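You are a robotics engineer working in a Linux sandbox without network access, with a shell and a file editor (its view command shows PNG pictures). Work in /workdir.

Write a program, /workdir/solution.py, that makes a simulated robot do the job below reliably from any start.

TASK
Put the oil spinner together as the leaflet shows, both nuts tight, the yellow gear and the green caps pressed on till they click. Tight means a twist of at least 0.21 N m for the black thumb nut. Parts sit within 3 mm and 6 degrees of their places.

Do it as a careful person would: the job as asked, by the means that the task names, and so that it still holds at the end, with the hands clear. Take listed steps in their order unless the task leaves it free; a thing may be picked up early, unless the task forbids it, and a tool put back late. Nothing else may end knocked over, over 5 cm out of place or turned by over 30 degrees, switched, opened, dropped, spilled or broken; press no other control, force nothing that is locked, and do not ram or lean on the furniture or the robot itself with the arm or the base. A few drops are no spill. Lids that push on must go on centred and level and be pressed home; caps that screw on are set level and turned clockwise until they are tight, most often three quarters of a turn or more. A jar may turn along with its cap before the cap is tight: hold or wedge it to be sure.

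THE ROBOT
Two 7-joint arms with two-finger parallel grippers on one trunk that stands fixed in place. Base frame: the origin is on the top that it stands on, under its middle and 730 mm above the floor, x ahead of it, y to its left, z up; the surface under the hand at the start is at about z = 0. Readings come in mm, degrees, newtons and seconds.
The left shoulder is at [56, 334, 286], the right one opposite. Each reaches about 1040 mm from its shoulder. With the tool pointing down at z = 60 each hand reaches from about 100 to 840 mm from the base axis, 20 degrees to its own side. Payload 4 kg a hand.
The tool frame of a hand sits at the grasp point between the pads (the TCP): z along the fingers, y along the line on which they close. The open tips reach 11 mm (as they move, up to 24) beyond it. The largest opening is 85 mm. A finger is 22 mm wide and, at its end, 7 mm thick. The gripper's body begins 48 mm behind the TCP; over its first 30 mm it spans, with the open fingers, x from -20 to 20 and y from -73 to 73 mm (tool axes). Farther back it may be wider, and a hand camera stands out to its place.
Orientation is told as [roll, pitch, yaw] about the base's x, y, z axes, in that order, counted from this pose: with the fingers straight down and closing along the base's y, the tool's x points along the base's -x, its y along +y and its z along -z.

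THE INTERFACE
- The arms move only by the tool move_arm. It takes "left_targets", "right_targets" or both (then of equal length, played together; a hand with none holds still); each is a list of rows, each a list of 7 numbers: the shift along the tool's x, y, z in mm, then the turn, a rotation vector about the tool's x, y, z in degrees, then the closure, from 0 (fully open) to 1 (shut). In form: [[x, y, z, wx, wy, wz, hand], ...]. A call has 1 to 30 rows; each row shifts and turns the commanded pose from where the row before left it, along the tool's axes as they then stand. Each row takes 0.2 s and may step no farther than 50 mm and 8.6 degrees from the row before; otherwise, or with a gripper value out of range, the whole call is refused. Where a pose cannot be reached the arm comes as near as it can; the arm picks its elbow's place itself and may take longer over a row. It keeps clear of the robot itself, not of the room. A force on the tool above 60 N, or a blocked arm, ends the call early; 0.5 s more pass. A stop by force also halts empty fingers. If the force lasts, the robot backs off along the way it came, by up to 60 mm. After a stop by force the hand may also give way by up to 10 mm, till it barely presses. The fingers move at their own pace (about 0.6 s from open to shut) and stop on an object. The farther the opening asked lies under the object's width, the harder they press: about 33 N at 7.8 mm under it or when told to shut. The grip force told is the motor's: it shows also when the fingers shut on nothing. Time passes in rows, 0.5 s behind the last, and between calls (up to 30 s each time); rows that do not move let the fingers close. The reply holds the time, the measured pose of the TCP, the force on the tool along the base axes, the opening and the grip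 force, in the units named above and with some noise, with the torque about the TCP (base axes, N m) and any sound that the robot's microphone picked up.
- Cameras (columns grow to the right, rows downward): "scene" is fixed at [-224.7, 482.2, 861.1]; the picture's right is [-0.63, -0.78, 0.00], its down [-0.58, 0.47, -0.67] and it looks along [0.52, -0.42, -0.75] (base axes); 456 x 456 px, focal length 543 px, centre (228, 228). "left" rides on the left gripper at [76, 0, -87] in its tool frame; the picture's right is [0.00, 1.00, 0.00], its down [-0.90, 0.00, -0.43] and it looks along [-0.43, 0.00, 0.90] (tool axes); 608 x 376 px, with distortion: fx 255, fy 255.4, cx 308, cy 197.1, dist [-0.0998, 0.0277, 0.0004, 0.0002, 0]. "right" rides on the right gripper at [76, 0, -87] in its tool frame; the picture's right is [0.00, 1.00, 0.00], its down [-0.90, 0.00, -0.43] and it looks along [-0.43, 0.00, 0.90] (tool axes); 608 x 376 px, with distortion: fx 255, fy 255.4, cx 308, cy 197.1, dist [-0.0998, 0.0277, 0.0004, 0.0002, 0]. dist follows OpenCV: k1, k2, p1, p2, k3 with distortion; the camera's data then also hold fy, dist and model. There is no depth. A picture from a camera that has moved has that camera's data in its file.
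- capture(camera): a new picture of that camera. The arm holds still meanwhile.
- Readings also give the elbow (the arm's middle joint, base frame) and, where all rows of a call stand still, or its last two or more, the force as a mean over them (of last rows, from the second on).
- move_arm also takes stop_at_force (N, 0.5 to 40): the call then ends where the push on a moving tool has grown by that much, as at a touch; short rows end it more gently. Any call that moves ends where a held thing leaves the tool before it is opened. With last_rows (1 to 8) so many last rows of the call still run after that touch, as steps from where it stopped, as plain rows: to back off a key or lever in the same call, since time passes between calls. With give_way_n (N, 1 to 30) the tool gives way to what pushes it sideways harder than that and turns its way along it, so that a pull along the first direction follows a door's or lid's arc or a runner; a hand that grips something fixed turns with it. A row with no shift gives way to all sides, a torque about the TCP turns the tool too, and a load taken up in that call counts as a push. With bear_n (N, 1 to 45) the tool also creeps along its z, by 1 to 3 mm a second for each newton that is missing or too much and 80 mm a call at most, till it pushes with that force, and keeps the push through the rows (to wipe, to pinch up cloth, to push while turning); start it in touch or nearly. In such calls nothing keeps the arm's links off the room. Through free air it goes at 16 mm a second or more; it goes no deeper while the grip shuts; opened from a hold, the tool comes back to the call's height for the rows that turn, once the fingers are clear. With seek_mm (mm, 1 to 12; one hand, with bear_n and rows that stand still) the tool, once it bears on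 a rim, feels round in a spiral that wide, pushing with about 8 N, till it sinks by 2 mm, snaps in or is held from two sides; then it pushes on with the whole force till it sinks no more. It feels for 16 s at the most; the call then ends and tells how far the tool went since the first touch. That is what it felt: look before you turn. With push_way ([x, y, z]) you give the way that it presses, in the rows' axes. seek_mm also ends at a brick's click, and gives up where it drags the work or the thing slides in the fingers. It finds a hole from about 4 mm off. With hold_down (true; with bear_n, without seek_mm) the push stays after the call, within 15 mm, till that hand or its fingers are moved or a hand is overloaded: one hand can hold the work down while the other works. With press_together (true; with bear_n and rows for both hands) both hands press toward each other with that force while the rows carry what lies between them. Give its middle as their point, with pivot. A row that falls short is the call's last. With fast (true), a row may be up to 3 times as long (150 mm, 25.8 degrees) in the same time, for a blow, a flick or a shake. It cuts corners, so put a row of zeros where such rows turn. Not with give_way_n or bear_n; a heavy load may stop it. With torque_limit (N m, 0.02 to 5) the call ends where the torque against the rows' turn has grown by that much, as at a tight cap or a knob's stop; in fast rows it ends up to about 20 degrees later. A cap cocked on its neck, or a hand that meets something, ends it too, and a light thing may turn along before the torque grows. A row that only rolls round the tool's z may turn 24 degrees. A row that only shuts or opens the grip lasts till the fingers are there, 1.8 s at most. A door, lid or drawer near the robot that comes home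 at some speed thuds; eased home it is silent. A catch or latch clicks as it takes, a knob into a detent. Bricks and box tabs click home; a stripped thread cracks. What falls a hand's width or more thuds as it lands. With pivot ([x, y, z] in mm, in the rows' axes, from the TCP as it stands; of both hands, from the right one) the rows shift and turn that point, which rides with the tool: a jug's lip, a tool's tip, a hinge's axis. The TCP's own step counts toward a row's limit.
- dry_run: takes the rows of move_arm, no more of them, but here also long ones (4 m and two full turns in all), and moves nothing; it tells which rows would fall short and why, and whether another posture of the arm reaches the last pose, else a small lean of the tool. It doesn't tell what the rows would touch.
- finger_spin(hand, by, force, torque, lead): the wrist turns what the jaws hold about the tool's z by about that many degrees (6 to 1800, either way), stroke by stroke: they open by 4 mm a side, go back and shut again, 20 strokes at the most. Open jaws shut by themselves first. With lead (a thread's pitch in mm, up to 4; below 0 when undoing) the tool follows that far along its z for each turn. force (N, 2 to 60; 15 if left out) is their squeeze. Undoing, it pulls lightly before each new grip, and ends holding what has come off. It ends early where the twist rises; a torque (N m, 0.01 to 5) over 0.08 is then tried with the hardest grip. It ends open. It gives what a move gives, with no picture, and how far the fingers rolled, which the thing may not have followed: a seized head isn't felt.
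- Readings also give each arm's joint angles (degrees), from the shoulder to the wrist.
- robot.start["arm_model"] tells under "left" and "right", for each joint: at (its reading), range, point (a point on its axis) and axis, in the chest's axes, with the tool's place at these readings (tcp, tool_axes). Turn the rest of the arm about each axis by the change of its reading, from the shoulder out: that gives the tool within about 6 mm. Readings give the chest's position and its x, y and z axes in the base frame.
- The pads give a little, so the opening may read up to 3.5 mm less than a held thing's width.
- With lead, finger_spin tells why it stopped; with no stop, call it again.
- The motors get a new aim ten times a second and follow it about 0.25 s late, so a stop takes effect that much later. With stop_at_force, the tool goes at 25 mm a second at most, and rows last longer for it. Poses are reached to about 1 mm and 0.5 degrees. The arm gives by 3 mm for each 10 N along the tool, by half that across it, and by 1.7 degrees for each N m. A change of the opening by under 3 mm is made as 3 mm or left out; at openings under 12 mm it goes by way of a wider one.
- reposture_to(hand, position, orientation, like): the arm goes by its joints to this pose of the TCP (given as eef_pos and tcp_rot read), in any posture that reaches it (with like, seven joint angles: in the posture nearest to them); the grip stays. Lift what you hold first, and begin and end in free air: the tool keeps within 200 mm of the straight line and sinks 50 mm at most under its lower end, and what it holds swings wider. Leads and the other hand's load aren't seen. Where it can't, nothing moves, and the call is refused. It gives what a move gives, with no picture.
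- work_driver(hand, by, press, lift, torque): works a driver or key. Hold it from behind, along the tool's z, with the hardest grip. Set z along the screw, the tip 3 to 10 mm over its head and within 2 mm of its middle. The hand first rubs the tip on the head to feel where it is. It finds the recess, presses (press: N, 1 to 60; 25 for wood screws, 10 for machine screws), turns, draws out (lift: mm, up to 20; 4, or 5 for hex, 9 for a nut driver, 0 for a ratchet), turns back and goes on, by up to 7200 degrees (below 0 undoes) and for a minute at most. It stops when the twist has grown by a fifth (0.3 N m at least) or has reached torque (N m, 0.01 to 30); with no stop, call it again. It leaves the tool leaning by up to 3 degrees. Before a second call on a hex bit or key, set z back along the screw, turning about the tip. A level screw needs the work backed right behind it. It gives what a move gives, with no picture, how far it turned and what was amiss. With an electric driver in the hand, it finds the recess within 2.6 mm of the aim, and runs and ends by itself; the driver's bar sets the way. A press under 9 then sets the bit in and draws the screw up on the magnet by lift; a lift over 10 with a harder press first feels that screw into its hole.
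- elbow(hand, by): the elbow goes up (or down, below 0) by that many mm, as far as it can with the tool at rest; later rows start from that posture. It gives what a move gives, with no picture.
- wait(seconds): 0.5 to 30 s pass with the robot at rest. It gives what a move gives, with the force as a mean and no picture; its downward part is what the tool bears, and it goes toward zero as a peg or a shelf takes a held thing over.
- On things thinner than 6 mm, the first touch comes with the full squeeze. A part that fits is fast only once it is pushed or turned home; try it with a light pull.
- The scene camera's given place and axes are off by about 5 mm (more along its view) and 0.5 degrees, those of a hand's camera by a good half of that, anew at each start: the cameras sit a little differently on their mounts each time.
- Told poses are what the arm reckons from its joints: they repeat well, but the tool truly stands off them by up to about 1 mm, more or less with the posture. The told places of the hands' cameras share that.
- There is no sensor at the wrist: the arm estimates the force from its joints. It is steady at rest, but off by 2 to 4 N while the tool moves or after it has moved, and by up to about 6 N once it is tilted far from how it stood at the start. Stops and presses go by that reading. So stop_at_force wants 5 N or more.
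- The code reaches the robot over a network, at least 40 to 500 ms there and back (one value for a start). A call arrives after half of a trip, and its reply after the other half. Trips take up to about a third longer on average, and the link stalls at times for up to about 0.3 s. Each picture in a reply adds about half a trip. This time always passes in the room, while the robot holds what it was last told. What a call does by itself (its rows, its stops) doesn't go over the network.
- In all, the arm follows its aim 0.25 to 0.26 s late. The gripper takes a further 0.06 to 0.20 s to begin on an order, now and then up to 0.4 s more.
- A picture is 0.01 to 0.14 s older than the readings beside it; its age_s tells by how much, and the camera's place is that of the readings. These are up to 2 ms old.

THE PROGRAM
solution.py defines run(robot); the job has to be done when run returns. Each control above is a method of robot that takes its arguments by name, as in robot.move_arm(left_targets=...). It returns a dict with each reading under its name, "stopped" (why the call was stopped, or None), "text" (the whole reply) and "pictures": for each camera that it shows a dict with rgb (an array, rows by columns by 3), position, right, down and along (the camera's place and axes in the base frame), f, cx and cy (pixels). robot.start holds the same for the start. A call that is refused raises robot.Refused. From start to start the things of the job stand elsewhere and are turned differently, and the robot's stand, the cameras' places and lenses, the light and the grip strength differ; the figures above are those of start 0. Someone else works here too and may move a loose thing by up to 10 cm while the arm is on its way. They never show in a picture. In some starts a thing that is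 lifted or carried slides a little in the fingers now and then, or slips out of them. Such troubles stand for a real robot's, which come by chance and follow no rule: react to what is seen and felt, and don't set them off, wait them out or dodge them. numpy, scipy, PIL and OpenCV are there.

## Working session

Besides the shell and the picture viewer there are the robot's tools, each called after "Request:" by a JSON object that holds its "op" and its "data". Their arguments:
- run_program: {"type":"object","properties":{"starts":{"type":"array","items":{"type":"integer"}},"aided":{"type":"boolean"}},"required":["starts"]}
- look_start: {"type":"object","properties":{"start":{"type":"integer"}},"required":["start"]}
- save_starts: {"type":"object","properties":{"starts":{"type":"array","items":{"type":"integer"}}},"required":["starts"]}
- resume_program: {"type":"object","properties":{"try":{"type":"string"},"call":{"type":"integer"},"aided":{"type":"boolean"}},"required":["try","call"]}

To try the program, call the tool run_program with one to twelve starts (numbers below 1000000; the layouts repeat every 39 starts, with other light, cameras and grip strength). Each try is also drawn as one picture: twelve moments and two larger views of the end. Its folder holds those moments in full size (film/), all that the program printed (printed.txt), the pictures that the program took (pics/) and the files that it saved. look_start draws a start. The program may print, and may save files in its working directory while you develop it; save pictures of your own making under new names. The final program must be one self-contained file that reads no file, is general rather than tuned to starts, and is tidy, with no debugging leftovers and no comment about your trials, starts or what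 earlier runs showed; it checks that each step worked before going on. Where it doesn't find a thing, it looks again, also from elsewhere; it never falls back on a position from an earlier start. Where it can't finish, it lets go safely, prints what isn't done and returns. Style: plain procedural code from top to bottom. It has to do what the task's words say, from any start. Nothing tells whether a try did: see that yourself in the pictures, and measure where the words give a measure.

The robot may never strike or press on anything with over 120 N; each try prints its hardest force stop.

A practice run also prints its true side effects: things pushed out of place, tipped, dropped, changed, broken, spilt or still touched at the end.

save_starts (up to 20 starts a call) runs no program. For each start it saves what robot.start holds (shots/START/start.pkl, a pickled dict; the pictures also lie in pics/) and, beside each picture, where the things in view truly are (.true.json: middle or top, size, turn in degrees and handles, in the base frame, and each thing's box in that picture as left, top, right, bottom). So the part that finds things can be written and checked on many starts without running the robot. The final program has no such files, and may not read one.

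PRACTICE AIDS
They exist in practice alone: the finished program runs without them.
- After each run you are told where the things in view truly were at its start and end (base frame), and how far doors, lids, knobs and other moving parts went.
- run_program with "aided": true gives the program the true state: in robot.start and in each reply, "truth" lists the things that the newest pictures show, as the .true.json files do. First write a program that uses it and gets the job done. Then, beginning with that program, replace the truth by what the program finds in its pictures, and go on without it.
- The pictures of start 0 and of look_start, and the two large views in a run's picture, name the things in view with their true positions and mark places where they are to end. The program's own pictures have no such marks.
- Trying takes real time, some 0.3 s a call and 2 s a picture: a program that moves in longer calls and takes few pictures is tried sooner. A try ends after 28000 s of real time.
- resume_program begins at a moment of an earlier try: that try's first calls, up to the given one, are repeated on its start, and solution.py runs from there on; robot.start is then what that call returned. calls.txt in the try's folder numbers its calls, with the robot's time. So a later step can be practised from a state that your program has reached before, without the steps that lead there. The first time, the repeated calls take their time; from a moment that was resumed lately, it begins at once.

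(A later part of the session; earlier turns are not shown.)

```bash
cd /workdir; cat src/p5*.py
```

```text
# ---------------------------------------------------------------- measuring with the hand that works

IN_HAND = np.array([1.5, 0.4, 2.5, 0.2, 2.0, 0.2])    # how far a held part may have slid and turned, in tool axes
CLEAR = 0.36                                          # the least support of a part that is really there


def lose(thing):
    thing["lost"] = True
    raise Trouble(f"the {NAMES[thing['kind']]} is not where it was")


def nearest_hands(pose):
    """The hands in the order in which they suit a place: the nearer first, and rather the one that is at work."""
    return sorted(HANDS, key=lambda hand: apart(pose, make_pose(state[hand]["shoulder"])) + 200 * state[hand]["parked"])


def views_from(hand, poses):
    views = []
    for pose in poses:
        if pose is not None:
            travel(hand, pose)
            set_fingers(hand, 85)
            views.append(look(hand))
    return views


def look_round(pose, heights):
    """Views of a place from three sides, or as many as a hand can: as low and as steep as there is room for."""
    best, stands = (HANDS[0], []), [(height, 100) for height in heights]
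    stands += [(height, 0.7 * (height + 60 - pose[2, 3])) for height in heights[-2:]]
    for (height, aside), hand in product(stands, nearest_hands(pose)):
        poses = [view_pose(hand, np.append(pose[:2, 3], height), yaw_of(tool(hand)) + yaw, aside) for yaw in (0, 120, 240)]
        sides = {round(yaw_of(view) / 60) % 6: view for view in poses if view is not None}
        best = (hand, list(sides.values())) if len(sides) > len(best[1]) + (aside > 100 and len(best[1]) > 1) else best
        if len(sides) == 3:
            break
    return best


def calibrate(hand):
    """Finds how the hand's camera really sits, from views round one of the long parts and those near it."""
    if state[hand]["calibrated"]:
        return
    for thing in (the("bridge"), the("base")):
        top = carry(thing["pose"], [0, 0, 38 if thing["kind"] == "bridge" else 100])
        poses = [view_pose(hand, top + height * UP, yaw) for yaw, height in ((0, 110), (120, 110), (240, 110), (60, 230))]
        if sum(pose is not None for pose in poses) >= 3:
            views = views_from(hand, poses)
            group = [part for part in things if not part["lost"] and apart(part["pose"], thing["pose"]) < 260]
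            before, mount = [part["pose"] for part in group], state[hand]["mount"]
            for part in group:
                if not part["step"]:
                    search_fit(views, part, 6)
            refine_fit(views, group, hand=hand, widths=(6, 6, 4, 3, 2, 1.5, 1, 1))
            for part, pose in zip(group, before):
                part["pose"] = pose
            if thing["support"] < CLEAR:
                state[hand]["mount"] = mount
                lose(the("base") if thing["step"] else thing)
            break
    state[hand]["calibrated"] = True


def place_thing(thing, pose):
    """Gives a part a new pose; what is mounted on it moves along."""
    move = pose @ np.linalg.inv(thing["pose"])
    for part in things:
        if part is thing or part["step"] and thing["kind"] in ("base", part["step"]["on"]):
            part["pose"] = move @ part["pose"]


def measure(views, thing, within):
    """Fits a standing part to new pictures."""
    before = thing["pose"]
    fit_near(views, thing, within)
    found, thing["pose"] = thing["pose"], before
    if thing["kind"] in LONG and not any(part["step"] and thing["kind"] in ("base", part["kind"]) for part in things):
        found = right_way_round(views, thing["kind"], found)
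    if thing["support"] < CLEAR:
        lose(the("base") if thing["step"] else thing)
    place_thing(thing, found)


def examine(thing, sure=False):
    """Looks from close by how a part lies at about its place; it is lost if it is not there, or unseen and unsure."""
    kind, pose = thing["kind"], thing["pose"]
    top = carry(pose, part_points(kind))[:, 2].max()
    hand, poses = look_round(pose, [top + 60, top + 130, max(top + 180, 280)])
    thing["lost"] = bool(poses) or not sure
    if poses:
        if kind not in LONG:
            calibrate(hand)
        views = views_from(hand, poses)
        fit = how_it_lies(views, kind, pose)
        middle = middle_of(kind, fit["pose"])
        taken = any(hidden_by(SHAPES[near["kind"]], near["pose"], middle[None], middle + UP, 0)[0]
                    for near in things if not near["lost"] and not near["step"])
        least = (CLEAR if kind in LARGE else 0.48) + 0.12 * (state["clutter"][cells(middle)] > 0 and not sure)
        if fit["support"] > least and has_its_colour(views, fit) and not taken:
            place_thing(thing, fit["pose"])
            thing["lost"] = False


def inspect(hand, x):
    """Measures the spinner from both of its sides, at a place along it; by the other hand if this one can't."""
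    base = the("base")
    point = carry(base["pose"], [np.clip(x, -70, 70), 0, 215])
    for looker in (hand, other(hand)):
        poses = [view_pose(looker, point, yaw_of(base["pose"]) + side) for side in (90, -90)]
        poses = [pose for pose in poses if pose is not None]
        if poses:
            break
    else:
        raise Trouble("no hand can look at the spinner")
    calibrate(looker)
    poses.sort(key=lambda pose: abs(round_shoulder(looker, pose)[3] - wrist_roll(looker)))
    views = views_from(looker, poses)
    measure(views, base, 5)
    if the("bridge")["step"]:
        measure(views, the("bridge"), 2)
    state["inspected by"] = hand
    return views


def on_peg(views, thing, step):
    """Whether the pictures show a part on its peg; if so, it gets its pose there, at home or still above."""
    seat, kind, fits = seat_pose(step), step["kind"], []
    colour, height, radius, least = ("black", 26, 16, 0.75) if kind == "lid" else (*FACES[kind][:3], 0.32)
    face = [turn("z", angle) @ [0.7 * min(radius, 30), 0, height] for angle in range(0, 360, 30)]
    before = thing["pose"]
    for above in (0, 6, 12):
        thing["pose"] = level_pose(*seat[:2, 3], step["seat"] + above, yaw_of(before if kind == "crank" else seat))
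        refine_fit(views, [thing], np.array([2, 2, 3, FIXED, FIXED, 5]))
        coloured = colour_at(views, colour, thing["pose"], face) > least
        if coloured and thing["support"] > CLEAR and apart(thing["pose"], seat) < 2.8:
            fits.append((thing["support"] - 0.005 * above, thing["pose"]))
    thing["pose"] = before
    if fits:
        pose = max(fits, key=lambda fit: fit[0])[1]
        play = (2.8 if kind in ("bush", "nut") + PRESSED else 1.5) + 0.3 * state["whim"]
        height = pose[2, 3] if pose[2, 3] > step["seat"] + play else step["seat"]
        thing["pose"] = level_pose(*seat[:2, 3], height, yaw_of(pose))
    return bool(fits)


# ---------------------------------------------------------------- taking and setting down

def holding(hand):
    """Whether the fingers press on something as wide as the held part."""
    width = state["held"]["hold"]["width"]
    return max(width - 7.5, 1.5) < opening(hand) < width + 3.5 and state["reading"][hand + "_grasp_force"] > 6


def held_pose(hand):
    return tool(hand) @ state["held"]["hold"]["in_hand"]


def tool_at(pose):
    """The tool's pose with the held part at a pose."""
    return pose @ np.linalg.inv(state["held"]["hold"]["in_hand"])


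def check_hold(hand, view):
    """Checks that the part still sits in the fingers as it was taken; a slide is allowed for."""
    thing = state["held"]
    thing["pose"] = held_pose(hand)
    if not holding(hand):
        raise Trouble(f"the {NAMES[thing['kind']]} has slipped from the fingers")
    fits, axes = [], tool(hand)[:3, :3]
    for slide in (0, 4, 8):
        thing["pose"] = make_pose(slide * axes[:, 2]) @ held_pose(hand)
        refine_fit([view], [thing], IN_HAND, axes, widths=(4, 2.5, 1.5, 1, 1))
        fits.append((thing["support"] - 0.005 * slide, thing["pose"]))
    support, thing["pose"] = max(fits, key=lambda fit: fit[0])
    if support < CLEAR or (support < 0.5 and not has_its_colour([view], thing)):
        raise Trouble(f"the {NAMES[thing['kind']]} has shifted in the fingers")
    if np.linalg.norm(thing["pose"][:3, 3] - held_pose(hand)[:3, 3]) > 3:
        thing["hold"]["in_hand"] = np.linalg.inv(tool(hand)) @ thing["pose"]


def lower(hand, depth, step=1.5, force=6):
    """Goes straight down by a depth, or till something pushes back with a force; tells whether it did."""
    rows = rows_through(tool(hand), [shifted(tool(hand), z=-depth)], step)
    return bool(send_rows(hand, rows, stop_at_force=force)["stopped"])


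def take(thing, way):
    hand, thing["pose"], in_hand = way["hand"], way["pose"], way["in_hand"].copy()
    above = shifted(thing["pose"] @ np.linalg.inv(in_hand), z=HOVER)
    roomy = not way["slack"] and crowding(above[None], hand_points(85), margins(height_map()))[0] < 5
    wake(hand, round_shoulder(hand, above)[3])
    if not roomy:
        set_fingers(hand, way["open"])
    travel(hand, above)
    if roomy:
        set_fingers(hand, 85)
    view = look(hand)
    if scan_edges(view, thing, 2):
        measure([view], thing, 6)
    grasp = thing["pose"] @ np.linalg.inv(in_hand)
    set_fingers(hand, way["open"])
    settle(hand, shifted(grasp, z=HOVER))
    if lower(hand, HOVER - 3, 5.0, 12):
        lose(thing)
    settle(hand, grasp)
    set_fingers(hand, max(way["width"] - 9, 0))
    in_hand[[0, 2], 3] = (np.linalg.inv(tool(hand)) @ thing["pose"])[[0, 2], 3]
    thing["way"], thing["hold"], state["held"] = way, dict(way, in_hand=in_hand), thing
    if not holding(hand):
        let_go(hand)
        lose(thing)
    rise(hand, 30)
    check_hold(hand, look(hand))


def let_go(hand):
    thing = state["held"]
    thing["pose"] = held_pose(hand)
    set_fingers(hand, max(thing["hold"]["width"], opening(hand)) + 12)
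    state["held"] = None
    rise(hand, 25)


def set_down(hand, pose):
    thing = state["held"]
    travel(hand, shifted(tool_at(pose), z=25))
    lower(hand, 35, 2.0)
    let_go(hand)
    thing["pose"] = level_pose(*(middle_of(thing["kind"], pose) if fallen(pose) else pose[:3, 3])[:2], 0, yaw_of(pose))


def move_to_spot(thing, step, ways, lean=0):
    """Takes a part in one of some ways to a free spot, and sets it down there at a lean."""
    if not ways:
        raise Trouble(f"no hand can take the {NAMES[thing['kind']]}")
    way, spot = way_to_spot(thing, step, ways, lean)
    calibrate(way["hand"])
    take(thing, way)
    set_down(way["hand"], spot)
    if fallen(way["pose"]) or way["width"] != GRIPS[thing["kind"]][0]:
        examine(thing)
    if thing["lost"]:
        lose(thing)


def roll_back(thing, room):
    """Tips the bridge from its side onto its underside, by a push of the shut fingers against its upper edge."""
    pose, pushes = thing["pose"], []
    ahead = unit(-pose[:3, 2] * [1, 1, 0])
    for hand, x, yaw in product(HANDS, (-25, 26, -50, 80, -80), (90, -90)):
        tips = carry(pose, [x, 16 * np.sign(pose[2, 1]), 12]) - 9 * UP
        tools = np.array([make_pose(tips + far * ahead + finger_reach(0) * UP, tool_axes(yaw_of(pose) + yaw))
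                          for far in (-18, 2, 22)])
        cost = rate_tools(hand, tools, 0, HOVER, room, 1.0).max() + abs(x) / 30 + state[hand]["parked"]
        if np.isfinite(cost) and gets_to(hand, shifted(tools[0], z=HOVER), hand_points(0), height_map()):
            pushes.append((cost, hand, tools))
    if not pushes:
        raise Trouble("no hand gets at the gear bridge")
    _, hand, tools = min(pushes, key=lambda push: push[0])
    wake(hand, round_shoulder(hand, tools[0])[3])
    set_fingers(hand, 0)
    travel(hand, shifted(tools[0], z=HOVER))
    if not lower(hand, HOVER, 5.0, 12):
        send_rows(hand, rows_through(tool(hand), tools[-1:], 3.0), stop_at_force=12)
    rise(hand, HOVER)
    thing["pose"] = level_pose(*(pose[:3, 3] + 20 * ahead)[:2], 0, yaw_of(pose))
    examine(thing)
    if thing["lost"]:
        lose(thing)


def stand_up(thing, step):
    """Turns a fallen part upright, or onto its side if it is upside down; where there is no room, lays it elsewhere."""
    kind, lean, room = thing["kind"], lean_of(thing["pose"]), margins(height_map(thing))
    if kind == "bridge" and lean >= 40:
        return roll_back(thing, room)
    for vary, goal in product((list, cramped, partial(askew, thing)), [0] + [90] * (lean >= 40) + [180] * (lean > 170)):
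        ways = open_ways(thing, vary(turning_holds(kind, lean, goal) + end_holds(kind, lean) * (goal == 90)), room)
        if ways:
            break
    move_to_spot(thing, step, ways, goal)


# ---------------------------------------------------------------- putting on

def bring_over(hand, step):
    """Carries the held part to just above its peg, and looks whether both are still as they were."""
    thing = state["held"]
    seat = rate_seat(hand, step, thing["hold"], margins(height_map(thing)))
    if not np.isfinite(seat["cost"]):
        raise Trouble(f"the {hand} hand has no room at the {NAMES[thing['kind']]}'s seat")
    over = shifted(seat["pose"], z=step["top"] - step["seat"] + 8)
    travel(hand, tool_at(over))
    view = look(hand)
    check_hold(hand, view)
    base, before = the("base"), the("base")["pose"]
    refine_fit([view], [base], np.array([1, 1, FIXED, FIXED, FIXED, 0.3]))
    base["pose"] = before
    if base["support"] < CLEAR - 0.05:
        lose(base)
    settle(hand, tool_at(over))


def slide_on(hand, step, deep, enough):
    """Lowers the held part over its peg, feeling for the hole till it is so deep; it must get deep enough."""
    for force, seek in ((6, False), (10, True), (10, True), (10, False)):
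        lower(hand, held_pose(hand)[2, 3] - step["seat"] + 5, 1.5, force)
        if seek and held_pose(hand)[2, 3] > deep:
            send_rows(hand, [[0] * 6] * 2, bear_n=10, seek_mm=4, push_way=(-UP @ tool(hand)[:3, :3]).tolist())
        if not holding(hand):
            raise Trouble(f"the {NAMES[step['kind']]} has slipped from the fingers")
        if held_pose(hand)[2, 3] < (enough if seek else deep):
            return
    raise Trouble(f"the {NAMES[step['kind']]} does not go over its peg")


def screw_down(hand, thing, step):
    """Turns the nut between the fingers down its stud till it is tight."""
    over = tool(hand)[2, 3] - thing["pose"][2, 3]
    for _ in range(6):
        told = command("finger_spin", hand=hand, by=1800, force=20, torque=NUT_TWIST, lead=NUT_PITCH)["text"]
        thing["pose"][2, 3] = tool(hand)[2, 3] - over
        if "stopped:" in told or thing["pose"][2, 3] < step["seat"] - 9:
            break
    thing["fast"] = "rose to the torque" in told or "too hard" in told
    set_fingers(hand, seat_holds("nut")[0]["open"])
    rise(hand, 25)


def put_on(thing, step):
    """Fetches a part, sets it on its peg and makes it fast if it is of that kind; tells which hand did so."""
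    for _ in range(3):
        room, seat_room = margins(height_map(thing)), margins(height_map(thing, STEPS.index(step)))
        way = way_to_seat(step, thing["pose"], room, seat_room)
        if np.isfinite(way["cost"]) and (step["kind"] != "bridge" or abs(way["in_hand"][0, 3]) < 40):
            break
        move_to_spot(thing, step, ways_to_move(thing, room))
    else:
        raise Trouble(f"no hand can bring the {NAMES[step['kind']]} to its seat")
    hand, thing["fast"] = way["hand"], False
    calibrate(hand)
    if state["inspected by"] != hand:
        inspect(hand, step["x"])
    take(thing, way)
    bring_over(hand, step)
    if step["kind"] == "nut":
        slide_on(hand, step, step["top"] - 5, step["top"] - 5)
        thing["pose"], state["held"] = held_pose(hand), None
        screw_down(hand, thing, step)
    elif step["kind"] in PRESSED:
        state["heard"] = ""
        slide_on(hand, step, step["top"] - 5, step["top"] - 4)
        lower(hand, 16, 1.0, PRESS)
        thing["fast"] = "snap" in state["heard"] or "click" in state["heard"]
        let_go(hand)
    else:
        slide_on(hand, step, step["seat"] + (1.4 if step["kind"] == "lid" else 3), step["seat"] + 9)
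        let_go(hand)
    return hand


def make_fast(thing, step):
    """Tightens a nut, or presses a part home with the finger tips, that already sits on its peg."""
    ways = open_ways(thing, seat_holds(thing["kind"]), margins(height_map(thing)))
    if not ways:
        raise Trouble(f"no hand gets at the {NAMES[thing['kind']]}")
    hand, above = ways[0]["hand"], shifted(ways[0]["pose"] @ np.linalg.inv(ways[0]["in_hand"]), z=HOVER)
    wake(hand, round_shoulder(hand, above)[3])
    set_fingers(hand, ways[0]["open"] if step["kind"] == "nut" else 0)
    travel(hand, above)
    settle(hand, above)
    if step["kind"] != "nut":
        thing["fast"] = lower(hand, HOVER, 1.0, PRESS)
        rise(hand, 25)
    elif not lower(hand, HOVER - 1, 3.0, 12):
        screw_down(hand, thing, step)
    return hand


def do_step(step):
    """Does what is left to do of a step, and checks it."""
    thing = next(thing for thing in things if thing["kind"] == step["kind"] and not thing["step"])
    to_fasten = step["kind"] in PRESSED + ("nut",)
    for _ in range(4):
        if fallen(thing["pose"]):
            stand_up(thing, step)
    if fallen(thing["pose"]):
        raise Trouble(f"the {NAMES[step['kind']]} does not stay upright")
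    if apart(thing["pose"], seat_pose(step)) > 3 or (thing["pose"][2, 3] != step["seat"] and not to_fasten):
        hand = put_on(thing, step)
    elif to_fasten:
        hand = make_fast(thing, step)
    else:
        hand = nearest_hands(thing["pose"])[0]
    if not on_peg(inspect(hand, step["x"]), thing, step):
        lose(thing)
    if thing["pose"][2, 3] != step["seat"] or (to_fasten and not thing["fast"]):
        raise Trouble(f"the {NAMES[step['kind']]} is not home")
    thing["step"] = step


def clear_base():
    """Moves away the parts that the tub and lid would overhang."""
    for step in STEPS[2:]:
        for thing in things:
            if thing["kind"] == step["kind"] and apart(thing["pose"], seat_pose(STEPS[0])) < 200:
                rooms = [margins(height_map(thing, done)) for done in (0, STEPS.index(step))]
                now, later = (ways_to_move(thing, room) for room in rooms)
                overhung = headroom(thing["pose"][None], part_points(thing["kind"]), rooms[1][2][0])[0] < -20
                if now and (overhung or not later or later[0]["cost"] > now[0]["cost"] + 4.5):
                    move_to_spot(thing, step, now)


def recover(step):
    """Brings the hand that worked back into free air, with its part set down on the table."""
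    state["inspected by"] = None
    for hand in HANDS:
        thing = state["held"]
        if state[hand]["parked"]:
            continue
        if thing and holding(hand):
            thing["pose"] = held_pose(hand)
            try:
                spot = way_to_spot(thing, step, [thing["way"]], 90 * round(lean_of(thing["pose"]) / 90))[1]
            except Trouble:
                spot = thing["way"]["pose"]
            set_down(hand, spot)
            thing["lost"] = True
        elif thing:
            let_go(hand)
            thing.update(pose=level_pose(*thing["pose"][:2, 3], 0, yaw_of(thing["pose"])), lost=True)
        elif tool(hand)[2, 3] < 200:
            set_fingers(hand, max(state[hand]["opening"], opening(hand) + 8))
            rise(hand, 50)
```

```bash
cd /workdir; cat d_common.py x1.py x6.py x7.py off.py; cat rep2.sh; nproc; free -g
```

```text
# ---- dev only
import pickle, time, builtins
AB={'spinner base':'base','red rubber pad':'pad','steel tub':'tub','brass bush':'bush','sieve basket':'basket','clear lid':'lid','blue gear bridge':'bridge','white gear':'white','orange crank wheel':'crank','small yellow gear':'yellow','black thumb nut':'nut','green axle cap':'cap','leaflet':'leaf'}
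SHOTS=[]; DEV=dict(log=None,n=0)
def d_init(robot):
    state.update(robot=robot, reading=robot.start, held=None, clutter=np.zeros(MAP_SIZE,np.float32), table=np.zeros(MAP_SIZE,bool), whim=0.0, shunned=[], heard='', dice=np.random.default_rng(0))
    state['inspected by']=None; read_arms()
def d_truth(tr):
    for t in tr:
        k=AB.get(t['name'])
        if k in SHAPES:
            p=level_pose(t['centre'][0],t['centre'][1],t['foot_top_z'][0],t['yaw'])
            if not any(x['kind']==k and (COUNT[k]==1 or apart(x['pose'],p)<5) for x in things): things.append(dict(kind=k,pose=p,step=None,lost=False,fast=False))
        elif k=='leaf': state['leaf']=t['centre']
def d_stub(lx,ly):
    X,Y=np.meshgrid(MAP_LOW[0]+CELL*np.arange(MAP_SIZE[0]),MAP_LOW[1]+CELL*np.arange(MAP_SIZE[1]),indexing='ij')
    dx=lx-634; room=(X>-110+dx)&(X<745+dx)&(Y<ly+510)&(Y>ly-1190)
    ob=(X>lx-112)&(abs(Y-ly)<215)|(Y<ly-440)&(X>200+dx)
    inside=cv2.distanceTransform((ob|~room).astype(np.uint8),cv2.DIST_L2,5)*CELL
    state['clutter']=np.select([~room,inside>0],[WALL,np.minimum(60+1.8*inside,270)]).astype(np.float32); state['table']=(inside==0)&~under_robot()
def log(*a):
    if DEV['log']: builtins.print(*a,file=DEV['log'],flush=True)
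def d_hook():
    global command, look, print
    DEV['log']=open('log.txt','w'); _command=command; _look=look
    def print(*a): log('##',*a)
    def command(name,**k):
        import sys
        r=_command(name,**k); DEV['n']+=1; DEV['last']=r
        h=k.get('hand') or ('left' if 'left_targets' in k else 'right')
        f=sys._getframe(1); st=[]
        while f and len(st)<4: st.append(f.f_code.co_name); f=f.f_back
        st=[s for s in st if s not in('send_rows','look','_look')]
        if name!='capture':
            extra=[l for l in r['text'].split('\n') if not l.startswith(('t:','left_','right_','chest')) and 'joints allow' not in l]
            if (extra and st[0]!='raise_elbow') or st[0] not in('follow','raise_elbow','reposture') and not(st[0]=='set_fingers' and r[h+'_grasp_force']<3 and not state['held']):
                log(DEV['n'],'t%.0f'%r['t'],'/'.join(st[:2]),h[0],r[h+'_eef_pos'],'F',r[h+'_force'],'op',r[h+'_opening'],r[h+'_grasp_force'],('z=%.1f'%held_pose(h)[2,3] if state['held'] else ''),[e.replace('the force on the tool changed by as much as was asked; the commanded pose now lies on the row\'s line, as far along as the tool got','FORCE')[:200] for e in extra] or '')
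        return r
    def look(cam):
        import sys
        v=_look(cam); r=DEV['last']; tag=sys._getframe(1).f_code.co_name
        SHOTS.append(dict(tag=tag,n=DEV['n'],hand=cam,pic=r['pictures'][cam],r={k:x for k,x in state['reading'].items() if k not in('pictures','text','arm_model','truth')},truth=r.get('truth'),things=pickle.loads(pickle.dumps(things)),held=state['held'] and state['held']['kind'],mounts={h:state[h]['mount'].copy() for h in HANDS}))
        if state['held'] and r.get('truth'):
            k=state['held']['kind']; p=held_pose(cam)
            c=[t for t in r['truth'] if AB.get(t['name'])==k]
            if c:
                t=min(c,key=lambda t:np.hypot(*(t['centre'][:2]-p[:2,3])))
                log('     true-believed',k,((np.array([*t['centre'][:2],t['foot_top_z'][0]])-p[:3,3])@tool(cam)[:3,:3]).round(1),'tilt',t['tilt'])
        return v
def d_dump(): pickle.dump(SHOTS,open('shots.pkl','wb'))

def d_hook2():
    global on_peg, check_hold, inspect, refine_fit, do_step, colour_at, take, matches, how_it_lies, set_down
    _sh,_ch,_in,_rf,_ds,_ca,_tk,_bm,_hl,_sd=on_peg,check_hold,inspect,refine_fit,do_step,colour_at,take,matches,how_it_lies,set_down
    def refine_fit(views,group,*a,**k):
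        _rf(views,group,*a,**k); DEV['fit'].append((group[0]['pose'].copy(),group[0]['support']))
    def colour_at(*a):
        DEV['col']=_ca(*a); return DEV['col']
    def tr(kind,pose):
        c=[t for s in SHOTS[-25:] for t in (s['truth'] or []) if AB.get(t['name'])==kind]
        if COUNT[kind]==2: c=sorted(c[::-1][:8 if len(SHOTS)>45 else None],key=lambda t:np.hypot(*(t['centre'][:2]-pose[:2,3])))[:1]
        return [(t['centre'][:2],t['foot_top_z'][0],t['yaw'],t['tilt']) for t in c[-1:]]
    def on_peg(views,thing,step):
        DEV['fit']=[]; DEV['col']=-1; ok=_sh(views,thing,step)
        log('   HOME',thing['kind'],ok,thing['pose'][2,3].round(1),[(round(s,2),(p[:3,3]-seat_pose(step)[:3,3]).round(1).tolist()) for p,s in DEV['fit']],'col %.2f'%DEV['col'],tr(thing['kind'],thing['pose'])); return ok
    def check_hold(hand,view):
        p0=held_pose(hand); DEV['fit']=[]; DEV['col']=-1; R=tool(hand)[:3,:3]
        try: _ch(hand,view)
        finally: log('     seen-believed',[(round(s,2),((p[:3,3]-p0[:3,3])@R).round(1).tolist()) for p,s in DEV['fit']],'used',((held_pose(hand)[:3,3]-p0[:3,3])@R).round(1),'col %.2f'%DEV['col'])
    def inspect(hand,x):
        v=_in(hand,x); log('   INSPECT',hand,[(t['pose'][:2,3].round(1).tolist(),round(yaw_of(t['pose']),2),round(t['support'],2)) for t in things if t['kind']=='base' or t['kind']=='bridge' and t['step']]); return v
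    def matches(views,kind,places):
        m=_bm(views,kind,places); s,p=(m+[(0,np.eye(4))])[0]
        log('LOCATE',kind,'%.2f'%s,p[:3,3].round().tolist(),round(yaw_of(p)),tr(kind,p),[round(float(x[0]),2) for x in m[1:3]]); return m
    def how_it_lies(views,kind,pose):
        b=_hl(views,kind,pose); DEV['col']=-1; has_its_colour(views,b)
        log('## LIES',kind,len(views),'lean %.0f sup %.2f ev %.0f col %.2f'%(lean_of(b['pose']),b['support'],b['evidence'],DEV['col']),b['pose'][:3,3].round().tolist(),tr(kind,b['pose'])); return b
    def set_down(hand,pose): log('PUT',pose[:3,3].round().tolist(),'lean %.0f'%lean_of(pose)); _sd(hand,pose)
    def do_step(step): log('== STEP',step['kind']); _ds(step)
    def take(thing,way): log('TAKE',thing['kind'],way['hand'],'cost %.1f'%way['cost'],'tilt %.0f'%np.degrees(np.arccos(min(1,-way['in_hand'][2,2]))),'w',way['width'],'open',way['open']); _tk(thing,way)
    DEV['fit']=[]
_run=run
def run(robot):
    d_hook(); d_hook2()
    try: _run(robot)
    except Exception as e:
        import traceback; log('CRASH',traceback.format_exc()[-900:])
    finally:
        import resource; log('## rss',resource.getrusage(0).ru_maxrss//1000,'cpu',round(time.process_time())); d_dump()
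_run=run
def run(robot):
    global bring_over, follow, do_step
    d_hook(); d_hook2()
    rng=np.random.default_rng(int(abs(robot.start['left_eef_pos'][0])*10)+SEED)
    _bo,_fo,_ds=bring_over,follow,do_step
    def cut_follow(hand,poses,step=40.0):
        global follow
        follow=_fo
        P=[tool(hand)]+poses; fine=[]
        for a,b in zip(P,P[1:]):
            n=int(np.linalg.norm(a[:3,3]-b[:3,3])/10)+1
            fine+=[make_pose(a[:3,3]+(b[:3,3]-a[:3,3])*(i+1)/n,b[:3,:3]) for i in range(n)]
        n=int(len(fine)*rng.uniform(0.25,1.0))
        if NEAR: far=rng.uniform(*NEAR); n=next(i for i,p in enumerate(fine) if apart(p,fine[-1])<far)+1
        _fo(hand,fine[:max(1,n)],step)
        k=state['held']['kind']; old=state[hand]['opening']; p=held_pose(hand); s=next(s for s in STEPS if s['kind']==k and not any(t['step'] is s for t in things))
        set_fingers(hand,state['held']['hold']['width']+5); r=command('wait',seconds=3); set_fingers(hand,old)
        raise Trouble('FORCED DROP %s at %s, %.0f from its seat'%(k,p[:3,3].round(),apart(p,seat_pose(s))))
    def bring_over(hand,step):
        global follow
        if DROPS.get(step['kind'],0)>0:
            DROPS[step['kind']]-=1; follow=cut_follow
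        try: _bo(hand,step)
        finally: follow=_fo
    def do_step(step):
        if not any(DROPS.values()) and step['kind']!=DEV.get('kind'): raise KeyboardInterrupt
        DEV['kind']=step['kind']; _ds(step)
    try: _run(robot)
    except KeyboardInterrupt: log('## ALL DROPS DONE')
    except Exception as e:
        import traceback; log('CRASH',traceback.format_exc()[-900:])
    finally: d_dump()
def run(robot):
    # resume from an earlier try: restores the program's state from that try's last shot
    d_hook(); d_hook2(); things.clear(); d_init(robot)
    import glob
    S=pickle.load(open(glob.glob('/workdir/runs/'+RES[0])[0]+'/shots.pkl','rb'))
    st=pickle.load(open('/workdir/shots/%d/start.pkl'%(int(RES[0].split('start')[1])%39),'rb'))
    state['robot']=type('R',(),dict(start=st)); read_arms(); state['robot']=robot
    V=[]
    for s in S:
        if s['tag']=='views_from' and not s['things']:
            state['reading']=s['r']; V.append(make_view(s['hand'],s['pic']))
            if len(V)>1: map_clutter(V)
    things[:]=next(x for x in S if len(x['things'])>=14)['things']; map_clutter(V); del V
    s=[x for x in S if x['n']<=RES[1]][-1]; things[:]=s['things']
    for t in things:
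        if t['step']: t['step']=next(x for x in STEPS if x==t['step'])
    for h in HANDS:
        state[h]['mount']=s['mounts'][h]; state[h]['calibrated']=bool(s['mounts'][h].any()); state[h]['parked']=robot.start[h+'_eef_pos'][2]>600
    state['reading']=robot.start; state['mapped']=True; del S
    left=[x for x in STEPS if not any(t['step'] is x for t in things)]
    t=next(t for t in things if t['kind']==left[0]['kind'] and not t['step'])
    t.update(lost=True,pose=level_pose(*robot.start[s['hand']+'_eef_pos'][:2],0,yaw_of(t['pose'])))
    try:
        recover(left[0])
        while left and work_on(left[0]): left.pop(0)
        withdraw((left or STEPS)[0]); print('LEFT',len(left))
    except Exception as e:
        import traceback; log('CRASH',traceback.format_exc()[-900:])
    finally: d_dump()
# offline harness
import glob,pickle,sys,types
import numpy as np, cv2
from mont import mont, lab
np.set_printoptions(suppress=True,precision=2,linewidth=170)
import os
for f in sorted(glob.glob('/workdir/src/p*.py'))+['/workdir/d_common.py']: exec(compile(open(f).read(),f,'exec'))
import truth as TR
def load(run):
    st=int(run.split('start')[-1]); things.clear()
    rb=types.SimpleNamespace(start=pickle.load(open(f'/workdir/shots/{st%39}/start.pkl','rb')))
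    d_init(rb)
    S=pickle.load(open(f'{run}/shots.pkl','rb'))
    for s in S:
        state['reading']=s['r']; s['view']=dict(make_view(s['hand'],s['pic']),rgb=s['pic']['rgb'])
    return S
def truth_things(S):
    things.clear()
    for s in S:
        if s.get('truth'): d_truth(s['truth'])
    for t in things: t['true']=t['pose'].copy()
def overlay(view,group,c=None,w=70,sc=3):
    if c is None: c=project(view,carry(group[0]['pose'],[0,0,8.]))
    M=np.array([[sc,0,(w-c[0])*sc],[0,sc,(w-c[1])*sc]],float)
    im=cv2.warpAffine(view['rgb'][...,::-1].astype(np.uint8),M,(2*w*sc,2*w*sc),flags=cv2.INTER_CUBIC)
    for t in group:
        s=scan_edges(view,t,3)
        if s:
            for p in s['pixels']: cv2.circle(im,tuple(np.round((M@[*p,1])*16).astype(int)),14,(0,255,0) if t['kind']!='cap' else (255,0,255),-1,cv2.LINE_AA,4)
    return im

def restore(s):
    things[:]=pickle.loads(pickle.dumps(s['things'])); state['reading']=s['r']
    for h in HANDS: state[h]['mount']=s['mounts'][h]
    state['held']=None
    for t in things:
        if 'in_hand' in t: t['hold']=dict(in_hand=t['in_hand'],width=GRIPS[t['kind']][0])
    if s['held']:
        state['held']=t=min((t for t in things if t['kind']==s['held'] and 'hold' in t and not t['step']),key=lambda t:0 if COUNT[t['kind']]==1 else -t['pose'][2,3]); t['pose']=held_pose(s['hand'])
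def true_of(s,kind): return [(t['centre'],t['foot_top_z'],t['yaw'],t['tilt']) for t in s['truth'] if AB.get(t['name'])==kind]
def replay_survey(S):
    V=[s['view'] for s in S if s['tag']=='views_from' and not s['things']]
    things.clear()
    for n in range(2,len(V)+1): map_clutter(V[:n])
    return V
def map_image(V=[]):
    H=height_map(); im=cv2.applyColorMap(np.clip(H*0.9,0,255).astype(np.uint8),cv2.COLORMAP_JET); im[H==0]=255; im[H>800]=90
    for v in V:
        i,j=cells(v['tool'][:3,3]); a,b=cells(eye_pose(v)[:3,3]); cv2.circle(im,(int(j),int(i)),6,(0,0,0),-1); cv2.line(im,(int(j),int(i)),(int(b),int(a)),(0,0,0),2)
    return im[::-1,::-1][60:,:]
def replay_to(S,s):
    V=replay_survey(S); restore(next(x for x in S if len(x['things'])>=14)); map_clutter(V); restore(s); return V
#!/bin/sh
R=${1:-$(ls /workdir/runs | tail -1 | cut -c1-3)}
for d in /workdir/runs/$R*; do echo "===== $d"; sed -E 's/np.float(32|64)//g' $d/log.txt | grep -E '^(##|CRASH|PUT)|HOME.*False' | uniq | cut -c1-150 | head -${2:-28}; done
2
               total        used        free      shared  buff/cache   available
Mem:               3           0           3           0           0           3
Swap:              0           0           0
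```

```bash
cd /workdir; cp -r src src_old6; cat src/p*.py > solution.py; python3 -m py_compile solution.py; wc -l solution.py
```

```text
1904 solution.py
```

Request:
{"op": "run_program", "data": {"starts": [301,302,303,304,305,306]}}

```text
start 301: the program ran to its end; ended at 1745 s after 867 calls; force stops 0; side effects: none; picture: runs/041_start301/film.png
truly, at the start (base frame, mm): spinner base middle [206.0, -99.0, 77.0], turned -94.0 degrees; red rubber pad middle [-29.0, -260.0, 5.0], turned -72.0 degrees; steel tub middle [70.0, 178.0, 37.0], turned 109.0 degrees; brass bush middle [78.0, -80.0, 5.0], turned 3.0 degrees; sieve basket middle [258.0, 173.0, 50.0], turned -163.0 degrees; clear lid middle [279.0, -358.0, 13.0], turned -146.0 degrees; blue gear bridge middle [305.0, -89.0, 19.0], turned -90.0 degrees; orange crank wheel middle [19.0, -437.0, 23.0], turned -67.0 degrees; small yellow gear middle [354.0, -119.0, 12.0], turned 98.0 degrees; black thumb nut middle [391.0, 111.0, 8.0], turned -101.0 degrees; black thumb nut middle [368.0, 2.0, 8.0], turned -21.0 degrees; green axle cap middle [350.0, -180.0, 9.0], turned 29.0 degrees; green axle cap middle [97.0, -158.0, 9.0], turned 45.0 degrees; leaflet middle [534.0, -90.0, 133.0], turned -90.0 degrees; long cream divider middle [408.0, -580.0, 27.0], turned -90.0 degrees; long cream divider middle [370.0, -580.0, 27.0], turned -90.0 degrees
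truly, at the end (base frame, mm): spinner base middle [206.0, -99.0, 77.0], turned -94.0 degrees; steel tub middle [209.0, -71.0, 61.0], turned 74.0 degrees; sieve basket middle [209.0, -70.0, 100.0], turned 176.0 degrees; clear lid middle [210.0, -71.0, 105.0], turned -132.0 degrees; blue gear bridge middle [207.0, -100.0, 141.0], turned -94.0 degrees; white gear middle [208.0, -101.0, 140.0], turned 102.0 degrees; orange crank wheel middle [204.0, -150.0, 157.0], turned -94.0 degrees; small yellow gear middle [209.0, -70.0, 147.0], turned 58.0 degrees; black thumb nut middle [197.0, -220.0, 142.0], turned 131.0 degrees; black thumb nut middle [216.0, 21.0, 142.0], turned -6.0 degrees; green axle cap middle [203.0, -151.0, 156.0], turned 10.0 degrees; green axle cap middle [207.0, -101.0, 156.0], turned 101.0 degrees
red pad: the right hand did not arrive (stopped in row 16 (right hand): the held thing left the tool; the commanded pose is now the measured one)
thumb nut: the left hand did not arrive (stopped in row 10 (left hand): the held thing left the tool; the commanded pose is now the measured one)
crank wheel: the right hand did not arrive (stopped in row 30 (right hand): the held thing left the tool; the commanded pose is now the measured one)
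The oil spinner is together.

start 302: the program ran to its end; ended at 1429 s after 597 calls; force stops 0; side effects: none; picture: runs/041_start302/film.png
truly, at the start (base frame, mm): spinner base middle [176.0, 90.0, 77.0], turned -97.0 degrees; red rubber pad middle [133.0, -142.0, 5.0], turned -152.0 degrees; steel tub middle [249.0, 484.0, 37.0], turned 94.0 degrees; brass bush middle [248.0, -160.0, 5.0], turned -12.0 degrees; sieve basket middle [456.0, 457.0, 50.0], turned -9.0 degrees; clear lid middle [538.0, -201.0, 13.0], turned 86.0 degrees; blue gear bridge middle [405.0, 111.0, 19.0], turned -90.0 degrees; white gear middle [461.0, 64.0, 6.0], turned 179.0 degrees; orange crank wheel middle [343.0, -156.0, 23.0], turned -7.0 degrees; small yellow gear middle [299.0, 88.0, 12.0], turned -17.0 degrees; black thumb nut middle [354.0, 55.0, 8.0], turned -145.0 degrees; black thumb nut middle [312.0, 193.0, 8.0], turned -118.0 degrees; green axle cap middle [336.0, 143.0, 9.0], turned -47.0 degrees; green axle cap middle [364.0, 306.0, 9.0], turned 99.0 degrees; leaflet middle [617.0, 118.0, 133.0], turned -86.0 degrees; short brown divider middle [432.0, -380.0, 27.0], turned -90.0 degrees
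truly, at the end (base frame, mm): spinner base middle [176.0, 90.0, 77.0], turned -97.0 degrees; steel tub middle [179.0, 118.0, 61.0], turned -19.0 degrees; sieve basket middle [180.0, 118.0, 100.0], turned -91.0 degrees; clear lid middle [180.0, 119.0, 105.0], turned 151.0 degrees; blue gear bridge middle [176.0, 91.0, 141.0], turned -98.0 degrees; white gear middle [175.0, 90.0, 140.0], turned 96.0 degrees; orange crank wheel middle [168.0, 40.0, 157.0], turned -100.0 degrees; small yellow gear middle [180.0, 118.0, 147.0], turned 66.0 degrees; black thumb nut middle [160.0, -30.0, 142.0], turned -121.0 degrees; black thumb nut middle [192.0, 210.0, 142.0], turned -123.0 degrees; green axle cap middle [176.0, 90.0, 156.0], turned -29.0 degrees; green axle cap middle [169.0, 40.0, 156.0], turned 101.0 degrees
The oil spinner is together.

start 303: the program ran to its end; ended at 1558 s after 748 calls; force stops 0; side effects: none; picture: runs/041_start303/film.png
truly, at the start (base frame, mm): spinner base middle [306.0, 47.0, 77.0], turned -93.0 degrees; red rubber pad middle [149.0, -170.0, 5.0], turned 39.0 degrees; steel tub middle [226.0, 385.0, 37.0], turned -42.0 degrees; brass bush middle [463.0, -110.0, 5.0], turned -123.0 degrees; sieve basket middle [443.0, 402.0, 50.0], turned 128.0 degrees; clear lid middle [502.0, -245.0, 13.0], turned 0.0 degrees; blue gear bridge middle [405.0, 61.0, 19.0], turned -90.0 degrees; white gear middle [132.0, -13.0, 6.0], turned 88.0 degrees; orange crank wheel middle [310.0, -184.0, 23.0], turned -145.0 degrees; small yellow gear middle [489.0, -29.0, 12.0], turned -89.0 degrees; black thumb nut middle [483.0, 186.0, 8.0], turned 176.0 degrees; black thumb nut middle [452.0, 136.0, 8.0], turned -87.0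 degrees; green axle cap middle [187.0, 13.0, 9.0], turned 54.0 degrees; green axle cap middle [473.0, 63.0, 9.0], turned 148.0 degrees; long cream divider middle [470.0, -430.0, 27.0], turned -90.0 degrees; long cream divider middle [508.0, -430.0, 27.0], turned -90.0 degrees
truly, at the end (base frame, mm): spinner base middle [306.0, 47.0, 77.0], turned -93.0 degrees; steel tub middle [308.0, 76.0, 61.0], turned -17.0 degrees; sieve basket middle [308.0, 76.0, 100.0], turned 62.0 degrees; clear lid middle [308.0, 75.0, 105.0], turned 42.0 degrees; blue gear bridge middle [306.0, 46.0, 141.0], turned -93.0 degrees; white gear middle [306.0, 45.0, 140.0], turned 163.0 degrees; orange crank wheel middle [304.0, -5.0, 157.0], turned -93.0 degrees; small yellow gear middle [308.0, 76.0, 147.0], turned 178.0 degrees; black thumb nut middle [301.0, -74.0, 142.0], turned 30.0 degrees; black thumb nut middle [312.0, 168.0, 142.0], turned 90.0 degrees; green axle cap middle [304.0, -5.0, 156.0], turned 123.0 degrees; green axle cap middle [306.0, 45.0, 156.0], turned -125.0 degrees
red pad: the red pad is not where it was
The oil spinner is together.

start 304: the program ran to its end; ended at 1480 s after 708 calls; force stops 0; side effects: none; picture: runs/041_start304/film.png
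truly, at the start (base frame, mm): spinner base middle [292.0, 161.0, 77.0], turned -86.0 degrees; red rubber pad middle [68.0, -142.0, 5.0], turned 47.0 degrees; steel tub middle [232.0, 428.0, 37.0], turned 128.0 degrees; brass bush middle [287.0, -56.0, 5.0], turned 122.0 degrees; sieve basket middle [529.0, 459.0, 50.0], turned -175.0 degrees; clear lid middle [371.0, -183.0, 13.0], turned -71.0 degrees; blue gear bridge middle [407.0, 112.0, 19.0], turned -94.0 degrees; white gear middle [196.0, -112.0, 6.0], turned 146.0 degrees; orange crank wheel middle [155.0, 97.0, 23.0], turned 43.0 degrees; small yellow gear middle [365.0, -59.0, 12.0], turned -123.0 degrees; black thumb nut middle [413.0, 326.0, 8.0], turned 7.0 degrees; black thumb nut middle [467.0, 349.0, 8.0], turned -49.0 degrees; green axle cap middle [460.0, 190.0, 9.0], turned -111.0 degrees; green axle cap middle [468.0, 25.0, 9.0], turned 60.0 degrees; leaflet middle [634.0, 110.0, 133.0], turned -90.0 degrees; pink fried cracker middle [346.0, -380.0, 38.0], turned -90.0 degrees
truly, at the end (base frame, mm): spinner base middle [291.0, 161.0, 77.0], turned -86.0 degrees; steel tub middle [289.0, 190.0, 61.0], turned 0.0 degrees; sieve basket middle [289.0, 190.0, 100.0], turned 144.0 degrees; clear lid middle [289.0, 189.0, 105.0], turned -37.0 degrees; blue gear bridge middle [292.0, 160.0, 141.0], turned -86.0 degrees; white gear middle [292.0, 160.0, 140.0], turned -160.0 degrees; orange crank wheel middle [294.0, 110.0, 157.0], turned -87.0 degrees; small yellow gear middle [289.0, 190.0, 147.0], turned -149.0 degrees; black thumb nut middle [283.0, 282.0, 142.0], turned -29.0 degrees; black thumb nut middle [300.0, 41.0, 142.0], turned -139.0 degrees; green axle cap middle [292.0, 159.0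, 156.0], turned -78.0 degrees; green axle cap middle [295.0, 109.0, 156.0], turned -11.0 degrees
red pad: the right hand did not arrive (stopped in row 3 (right hand): the held thing left the tool; the commanded pose is now the measured one)
white gear: the left hand did not arrive (stopped in row 16 (left hand): the held thing left the tool; the commanded pose is now the measured one)
The oil spinner is together.

start 305: the program ran to its end; ended at 1638 s after 757 calls; force stops 0; side effects: none; picture: runs/041_start305/film.png
truly, at the start (base frame, mm): spinner base middle [145.0, 620.0, 77.0], turned -18.0 degrees; red rubber pad middle [237.0, 476.0, 5.0], turned 81.0 degrees; steel tub middle [195.0, 868.0, 37.0], turned -117.0 degrees; brass bush middle [353.0, 119.0, 5.0], turned -13.0 degrees; sieve basket middle [400.0, 813.0, 50.0], turned 168.0 degrees; clear lid middle [439.0, 257.0, 13.0], turned -91.0 degrees; blue gear bridge middle [330.0, 511.0, 19.0], turned -89.0 degrees; white gear middle [392.0, 456.0, 6.0], turned 101.0 degrees; orange crank wheel middle [192.0, 204.0, 23.0], turned -23.0 degrees; small yellow gear middle [335.0, 260.0, 12.0], turned -75.0 degrees; black thumb nut middle [465.0, 648.0, 8.0], turned -11.0 degrees; black thumb nut middle [470.0, 459.0, 8.0], turned -71.0 degrees; green axle cap middle [486.0, 514.0, 9.0], turned 124.0 degrees; green axle cap middle [489.0, 567.0, 9.0], turned 67.0 degrees; pink fried cracker middle [346.0, 20.0, 38.0], turned -90.0 degrees; yellow fried cracker middle [290.0, 20.0, 38.0], turned -90.0 degrees
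truly, at the end (base frame, mm): spinner base middle [145.0, 619.0, 77.0], turned -18.0 degrees; steel tub middle [118.0, 629.0, 61.0], turned -89.0 degrees; sieve basket middle [118.0, 628.0, 100.0], turned 180.0 degrees; clear lid middle [118.0, 629.0, 105.0], turned -4.0 degrees; blue gear bridge middle [145.0, 620.0, 141.0], turned -18.0 degrees; white gear middle [146.0, 619.0, 140.0], turned -113.0 degrees; orange crank wheel middle [194.0, 604.0, 157.0], turned -17.0 degrees; small yellow gear middle [118.0, 628.0, 147.0], turned 71.0 degrees; black thumb nut middle [30.0, 657.0, 142.0], turned -16.0 degrees; black thumb nut middle [260.0, 582.0, 142.0], turned -85.0 degrees; green axle cap middle [194.0, 604.0, 156.0], turned 94.0 degrees; green axle cap middle [146.0, 620.0, 156.0], turned 34.0 degrees
thumb nut: the left hand did not arrive (stopped in row 12 (left hand): the held thing left the tool; the commanded pose is now the measured one)
crank wheel: the right hand did not arrive (stopped in row 5 (right hand): the held thing left the tool; the commanded pose is now the measured one)
green cap: the left hand did not arrive (stopped in row 4 (left hand): the held thing left the tool; the commanded pose is now the measured one)
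The oil spinner is together.

start 306: the program ran to its end; ended at 1567 s after 807 calls; force stops 0; side effects: none; picture: runs/041_start306/film.png
truly, at the start (base frame, mm): spinner base middle [296.0, -4.0, 77.0], turned -93.0 degrees; red rubber pad middle [180.0, -50.0, 5.0], turned -136.0 degrees; steel tub middle [239.0, 380.0, 37.0], turned 26.0 degrees; brass bush middle [219.0, -322.0, 5.0], turned 105.0 degrees; sieve basket middle [453.0, 365.0, 50.0], turned -65.0 degrees; clear lid middle [434.0, -251.0, 13.0], turned -99.0 degrees; blue gear bridge middle [418.0, 105.0, 19.0], turned -88.0 degrees; white gear middle [61.0, -208.0, 6.0], turned -28.0 degrees; orange crank wheel middle [320.0, -385.0, 23.0], turned 174.0 degrees; small yellow gear middle [46.0, -80.0, 12.0], turned 58.0 degrees; black thumb nut middle [359.0, 223.0, 8.0], turned -113.0 degrees; black thumb nut middle [185.0, 71.0, 8.0], turned -63.0 degrees; green axle cap middle [506.0, -31.0, 9.0], turned 170.0 degrees; green axle cap middle [499.0, 138.0, 9.0], turned 157.0 degrees; leaflet middle [634.0, 10.0, 133.0], turned -90.0 degrees; long cream divider middle [470.0, -480.0, 27.0], turned -90.0 degrees
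truly, at the end (base frame, mm): spinner base middle [296.0, -4.0, 77.0], turned -93.0 degrees; steel tub middle [298.0, 25.0, 61.0], turned 38.0 degrees; sieve basket middle [297.0, 26.0, 100.0], turned -116.0 degrees; clear lid middle [297.0, 25.0, 105.0], turned -87.0 degrees; blue gear bridge middle [295.0, -3.0, 141.0], turned -93.0 degrees; white gear middle [294.0, -4.0, 140.0], turned -166.0 degrees; orange crank wheel middle [292.0, -54.0, 157.0], turned -92.0 degrees; small yellow gear middle [297.0, 26.0, 147.0], turned 27.0 degrees; black thumb nut middle [302.0, 117.0, 142.0], turned -173.0 degrees; black thumb nut middle [290.0, -124.0, 142.0], turned 30.0 degrees; green axle cap middle [295.0, -4.0, 156.0], turned 154.0 degrees; green axle cap middle [292.0, -54.0, 156.0], turned -115.0 degrees
green cap: the right hand did not arrive (stopped in row 9 (right hand): the held thing left the tool; the commanded pose is now the measured one)
The oil spinner is together.
```

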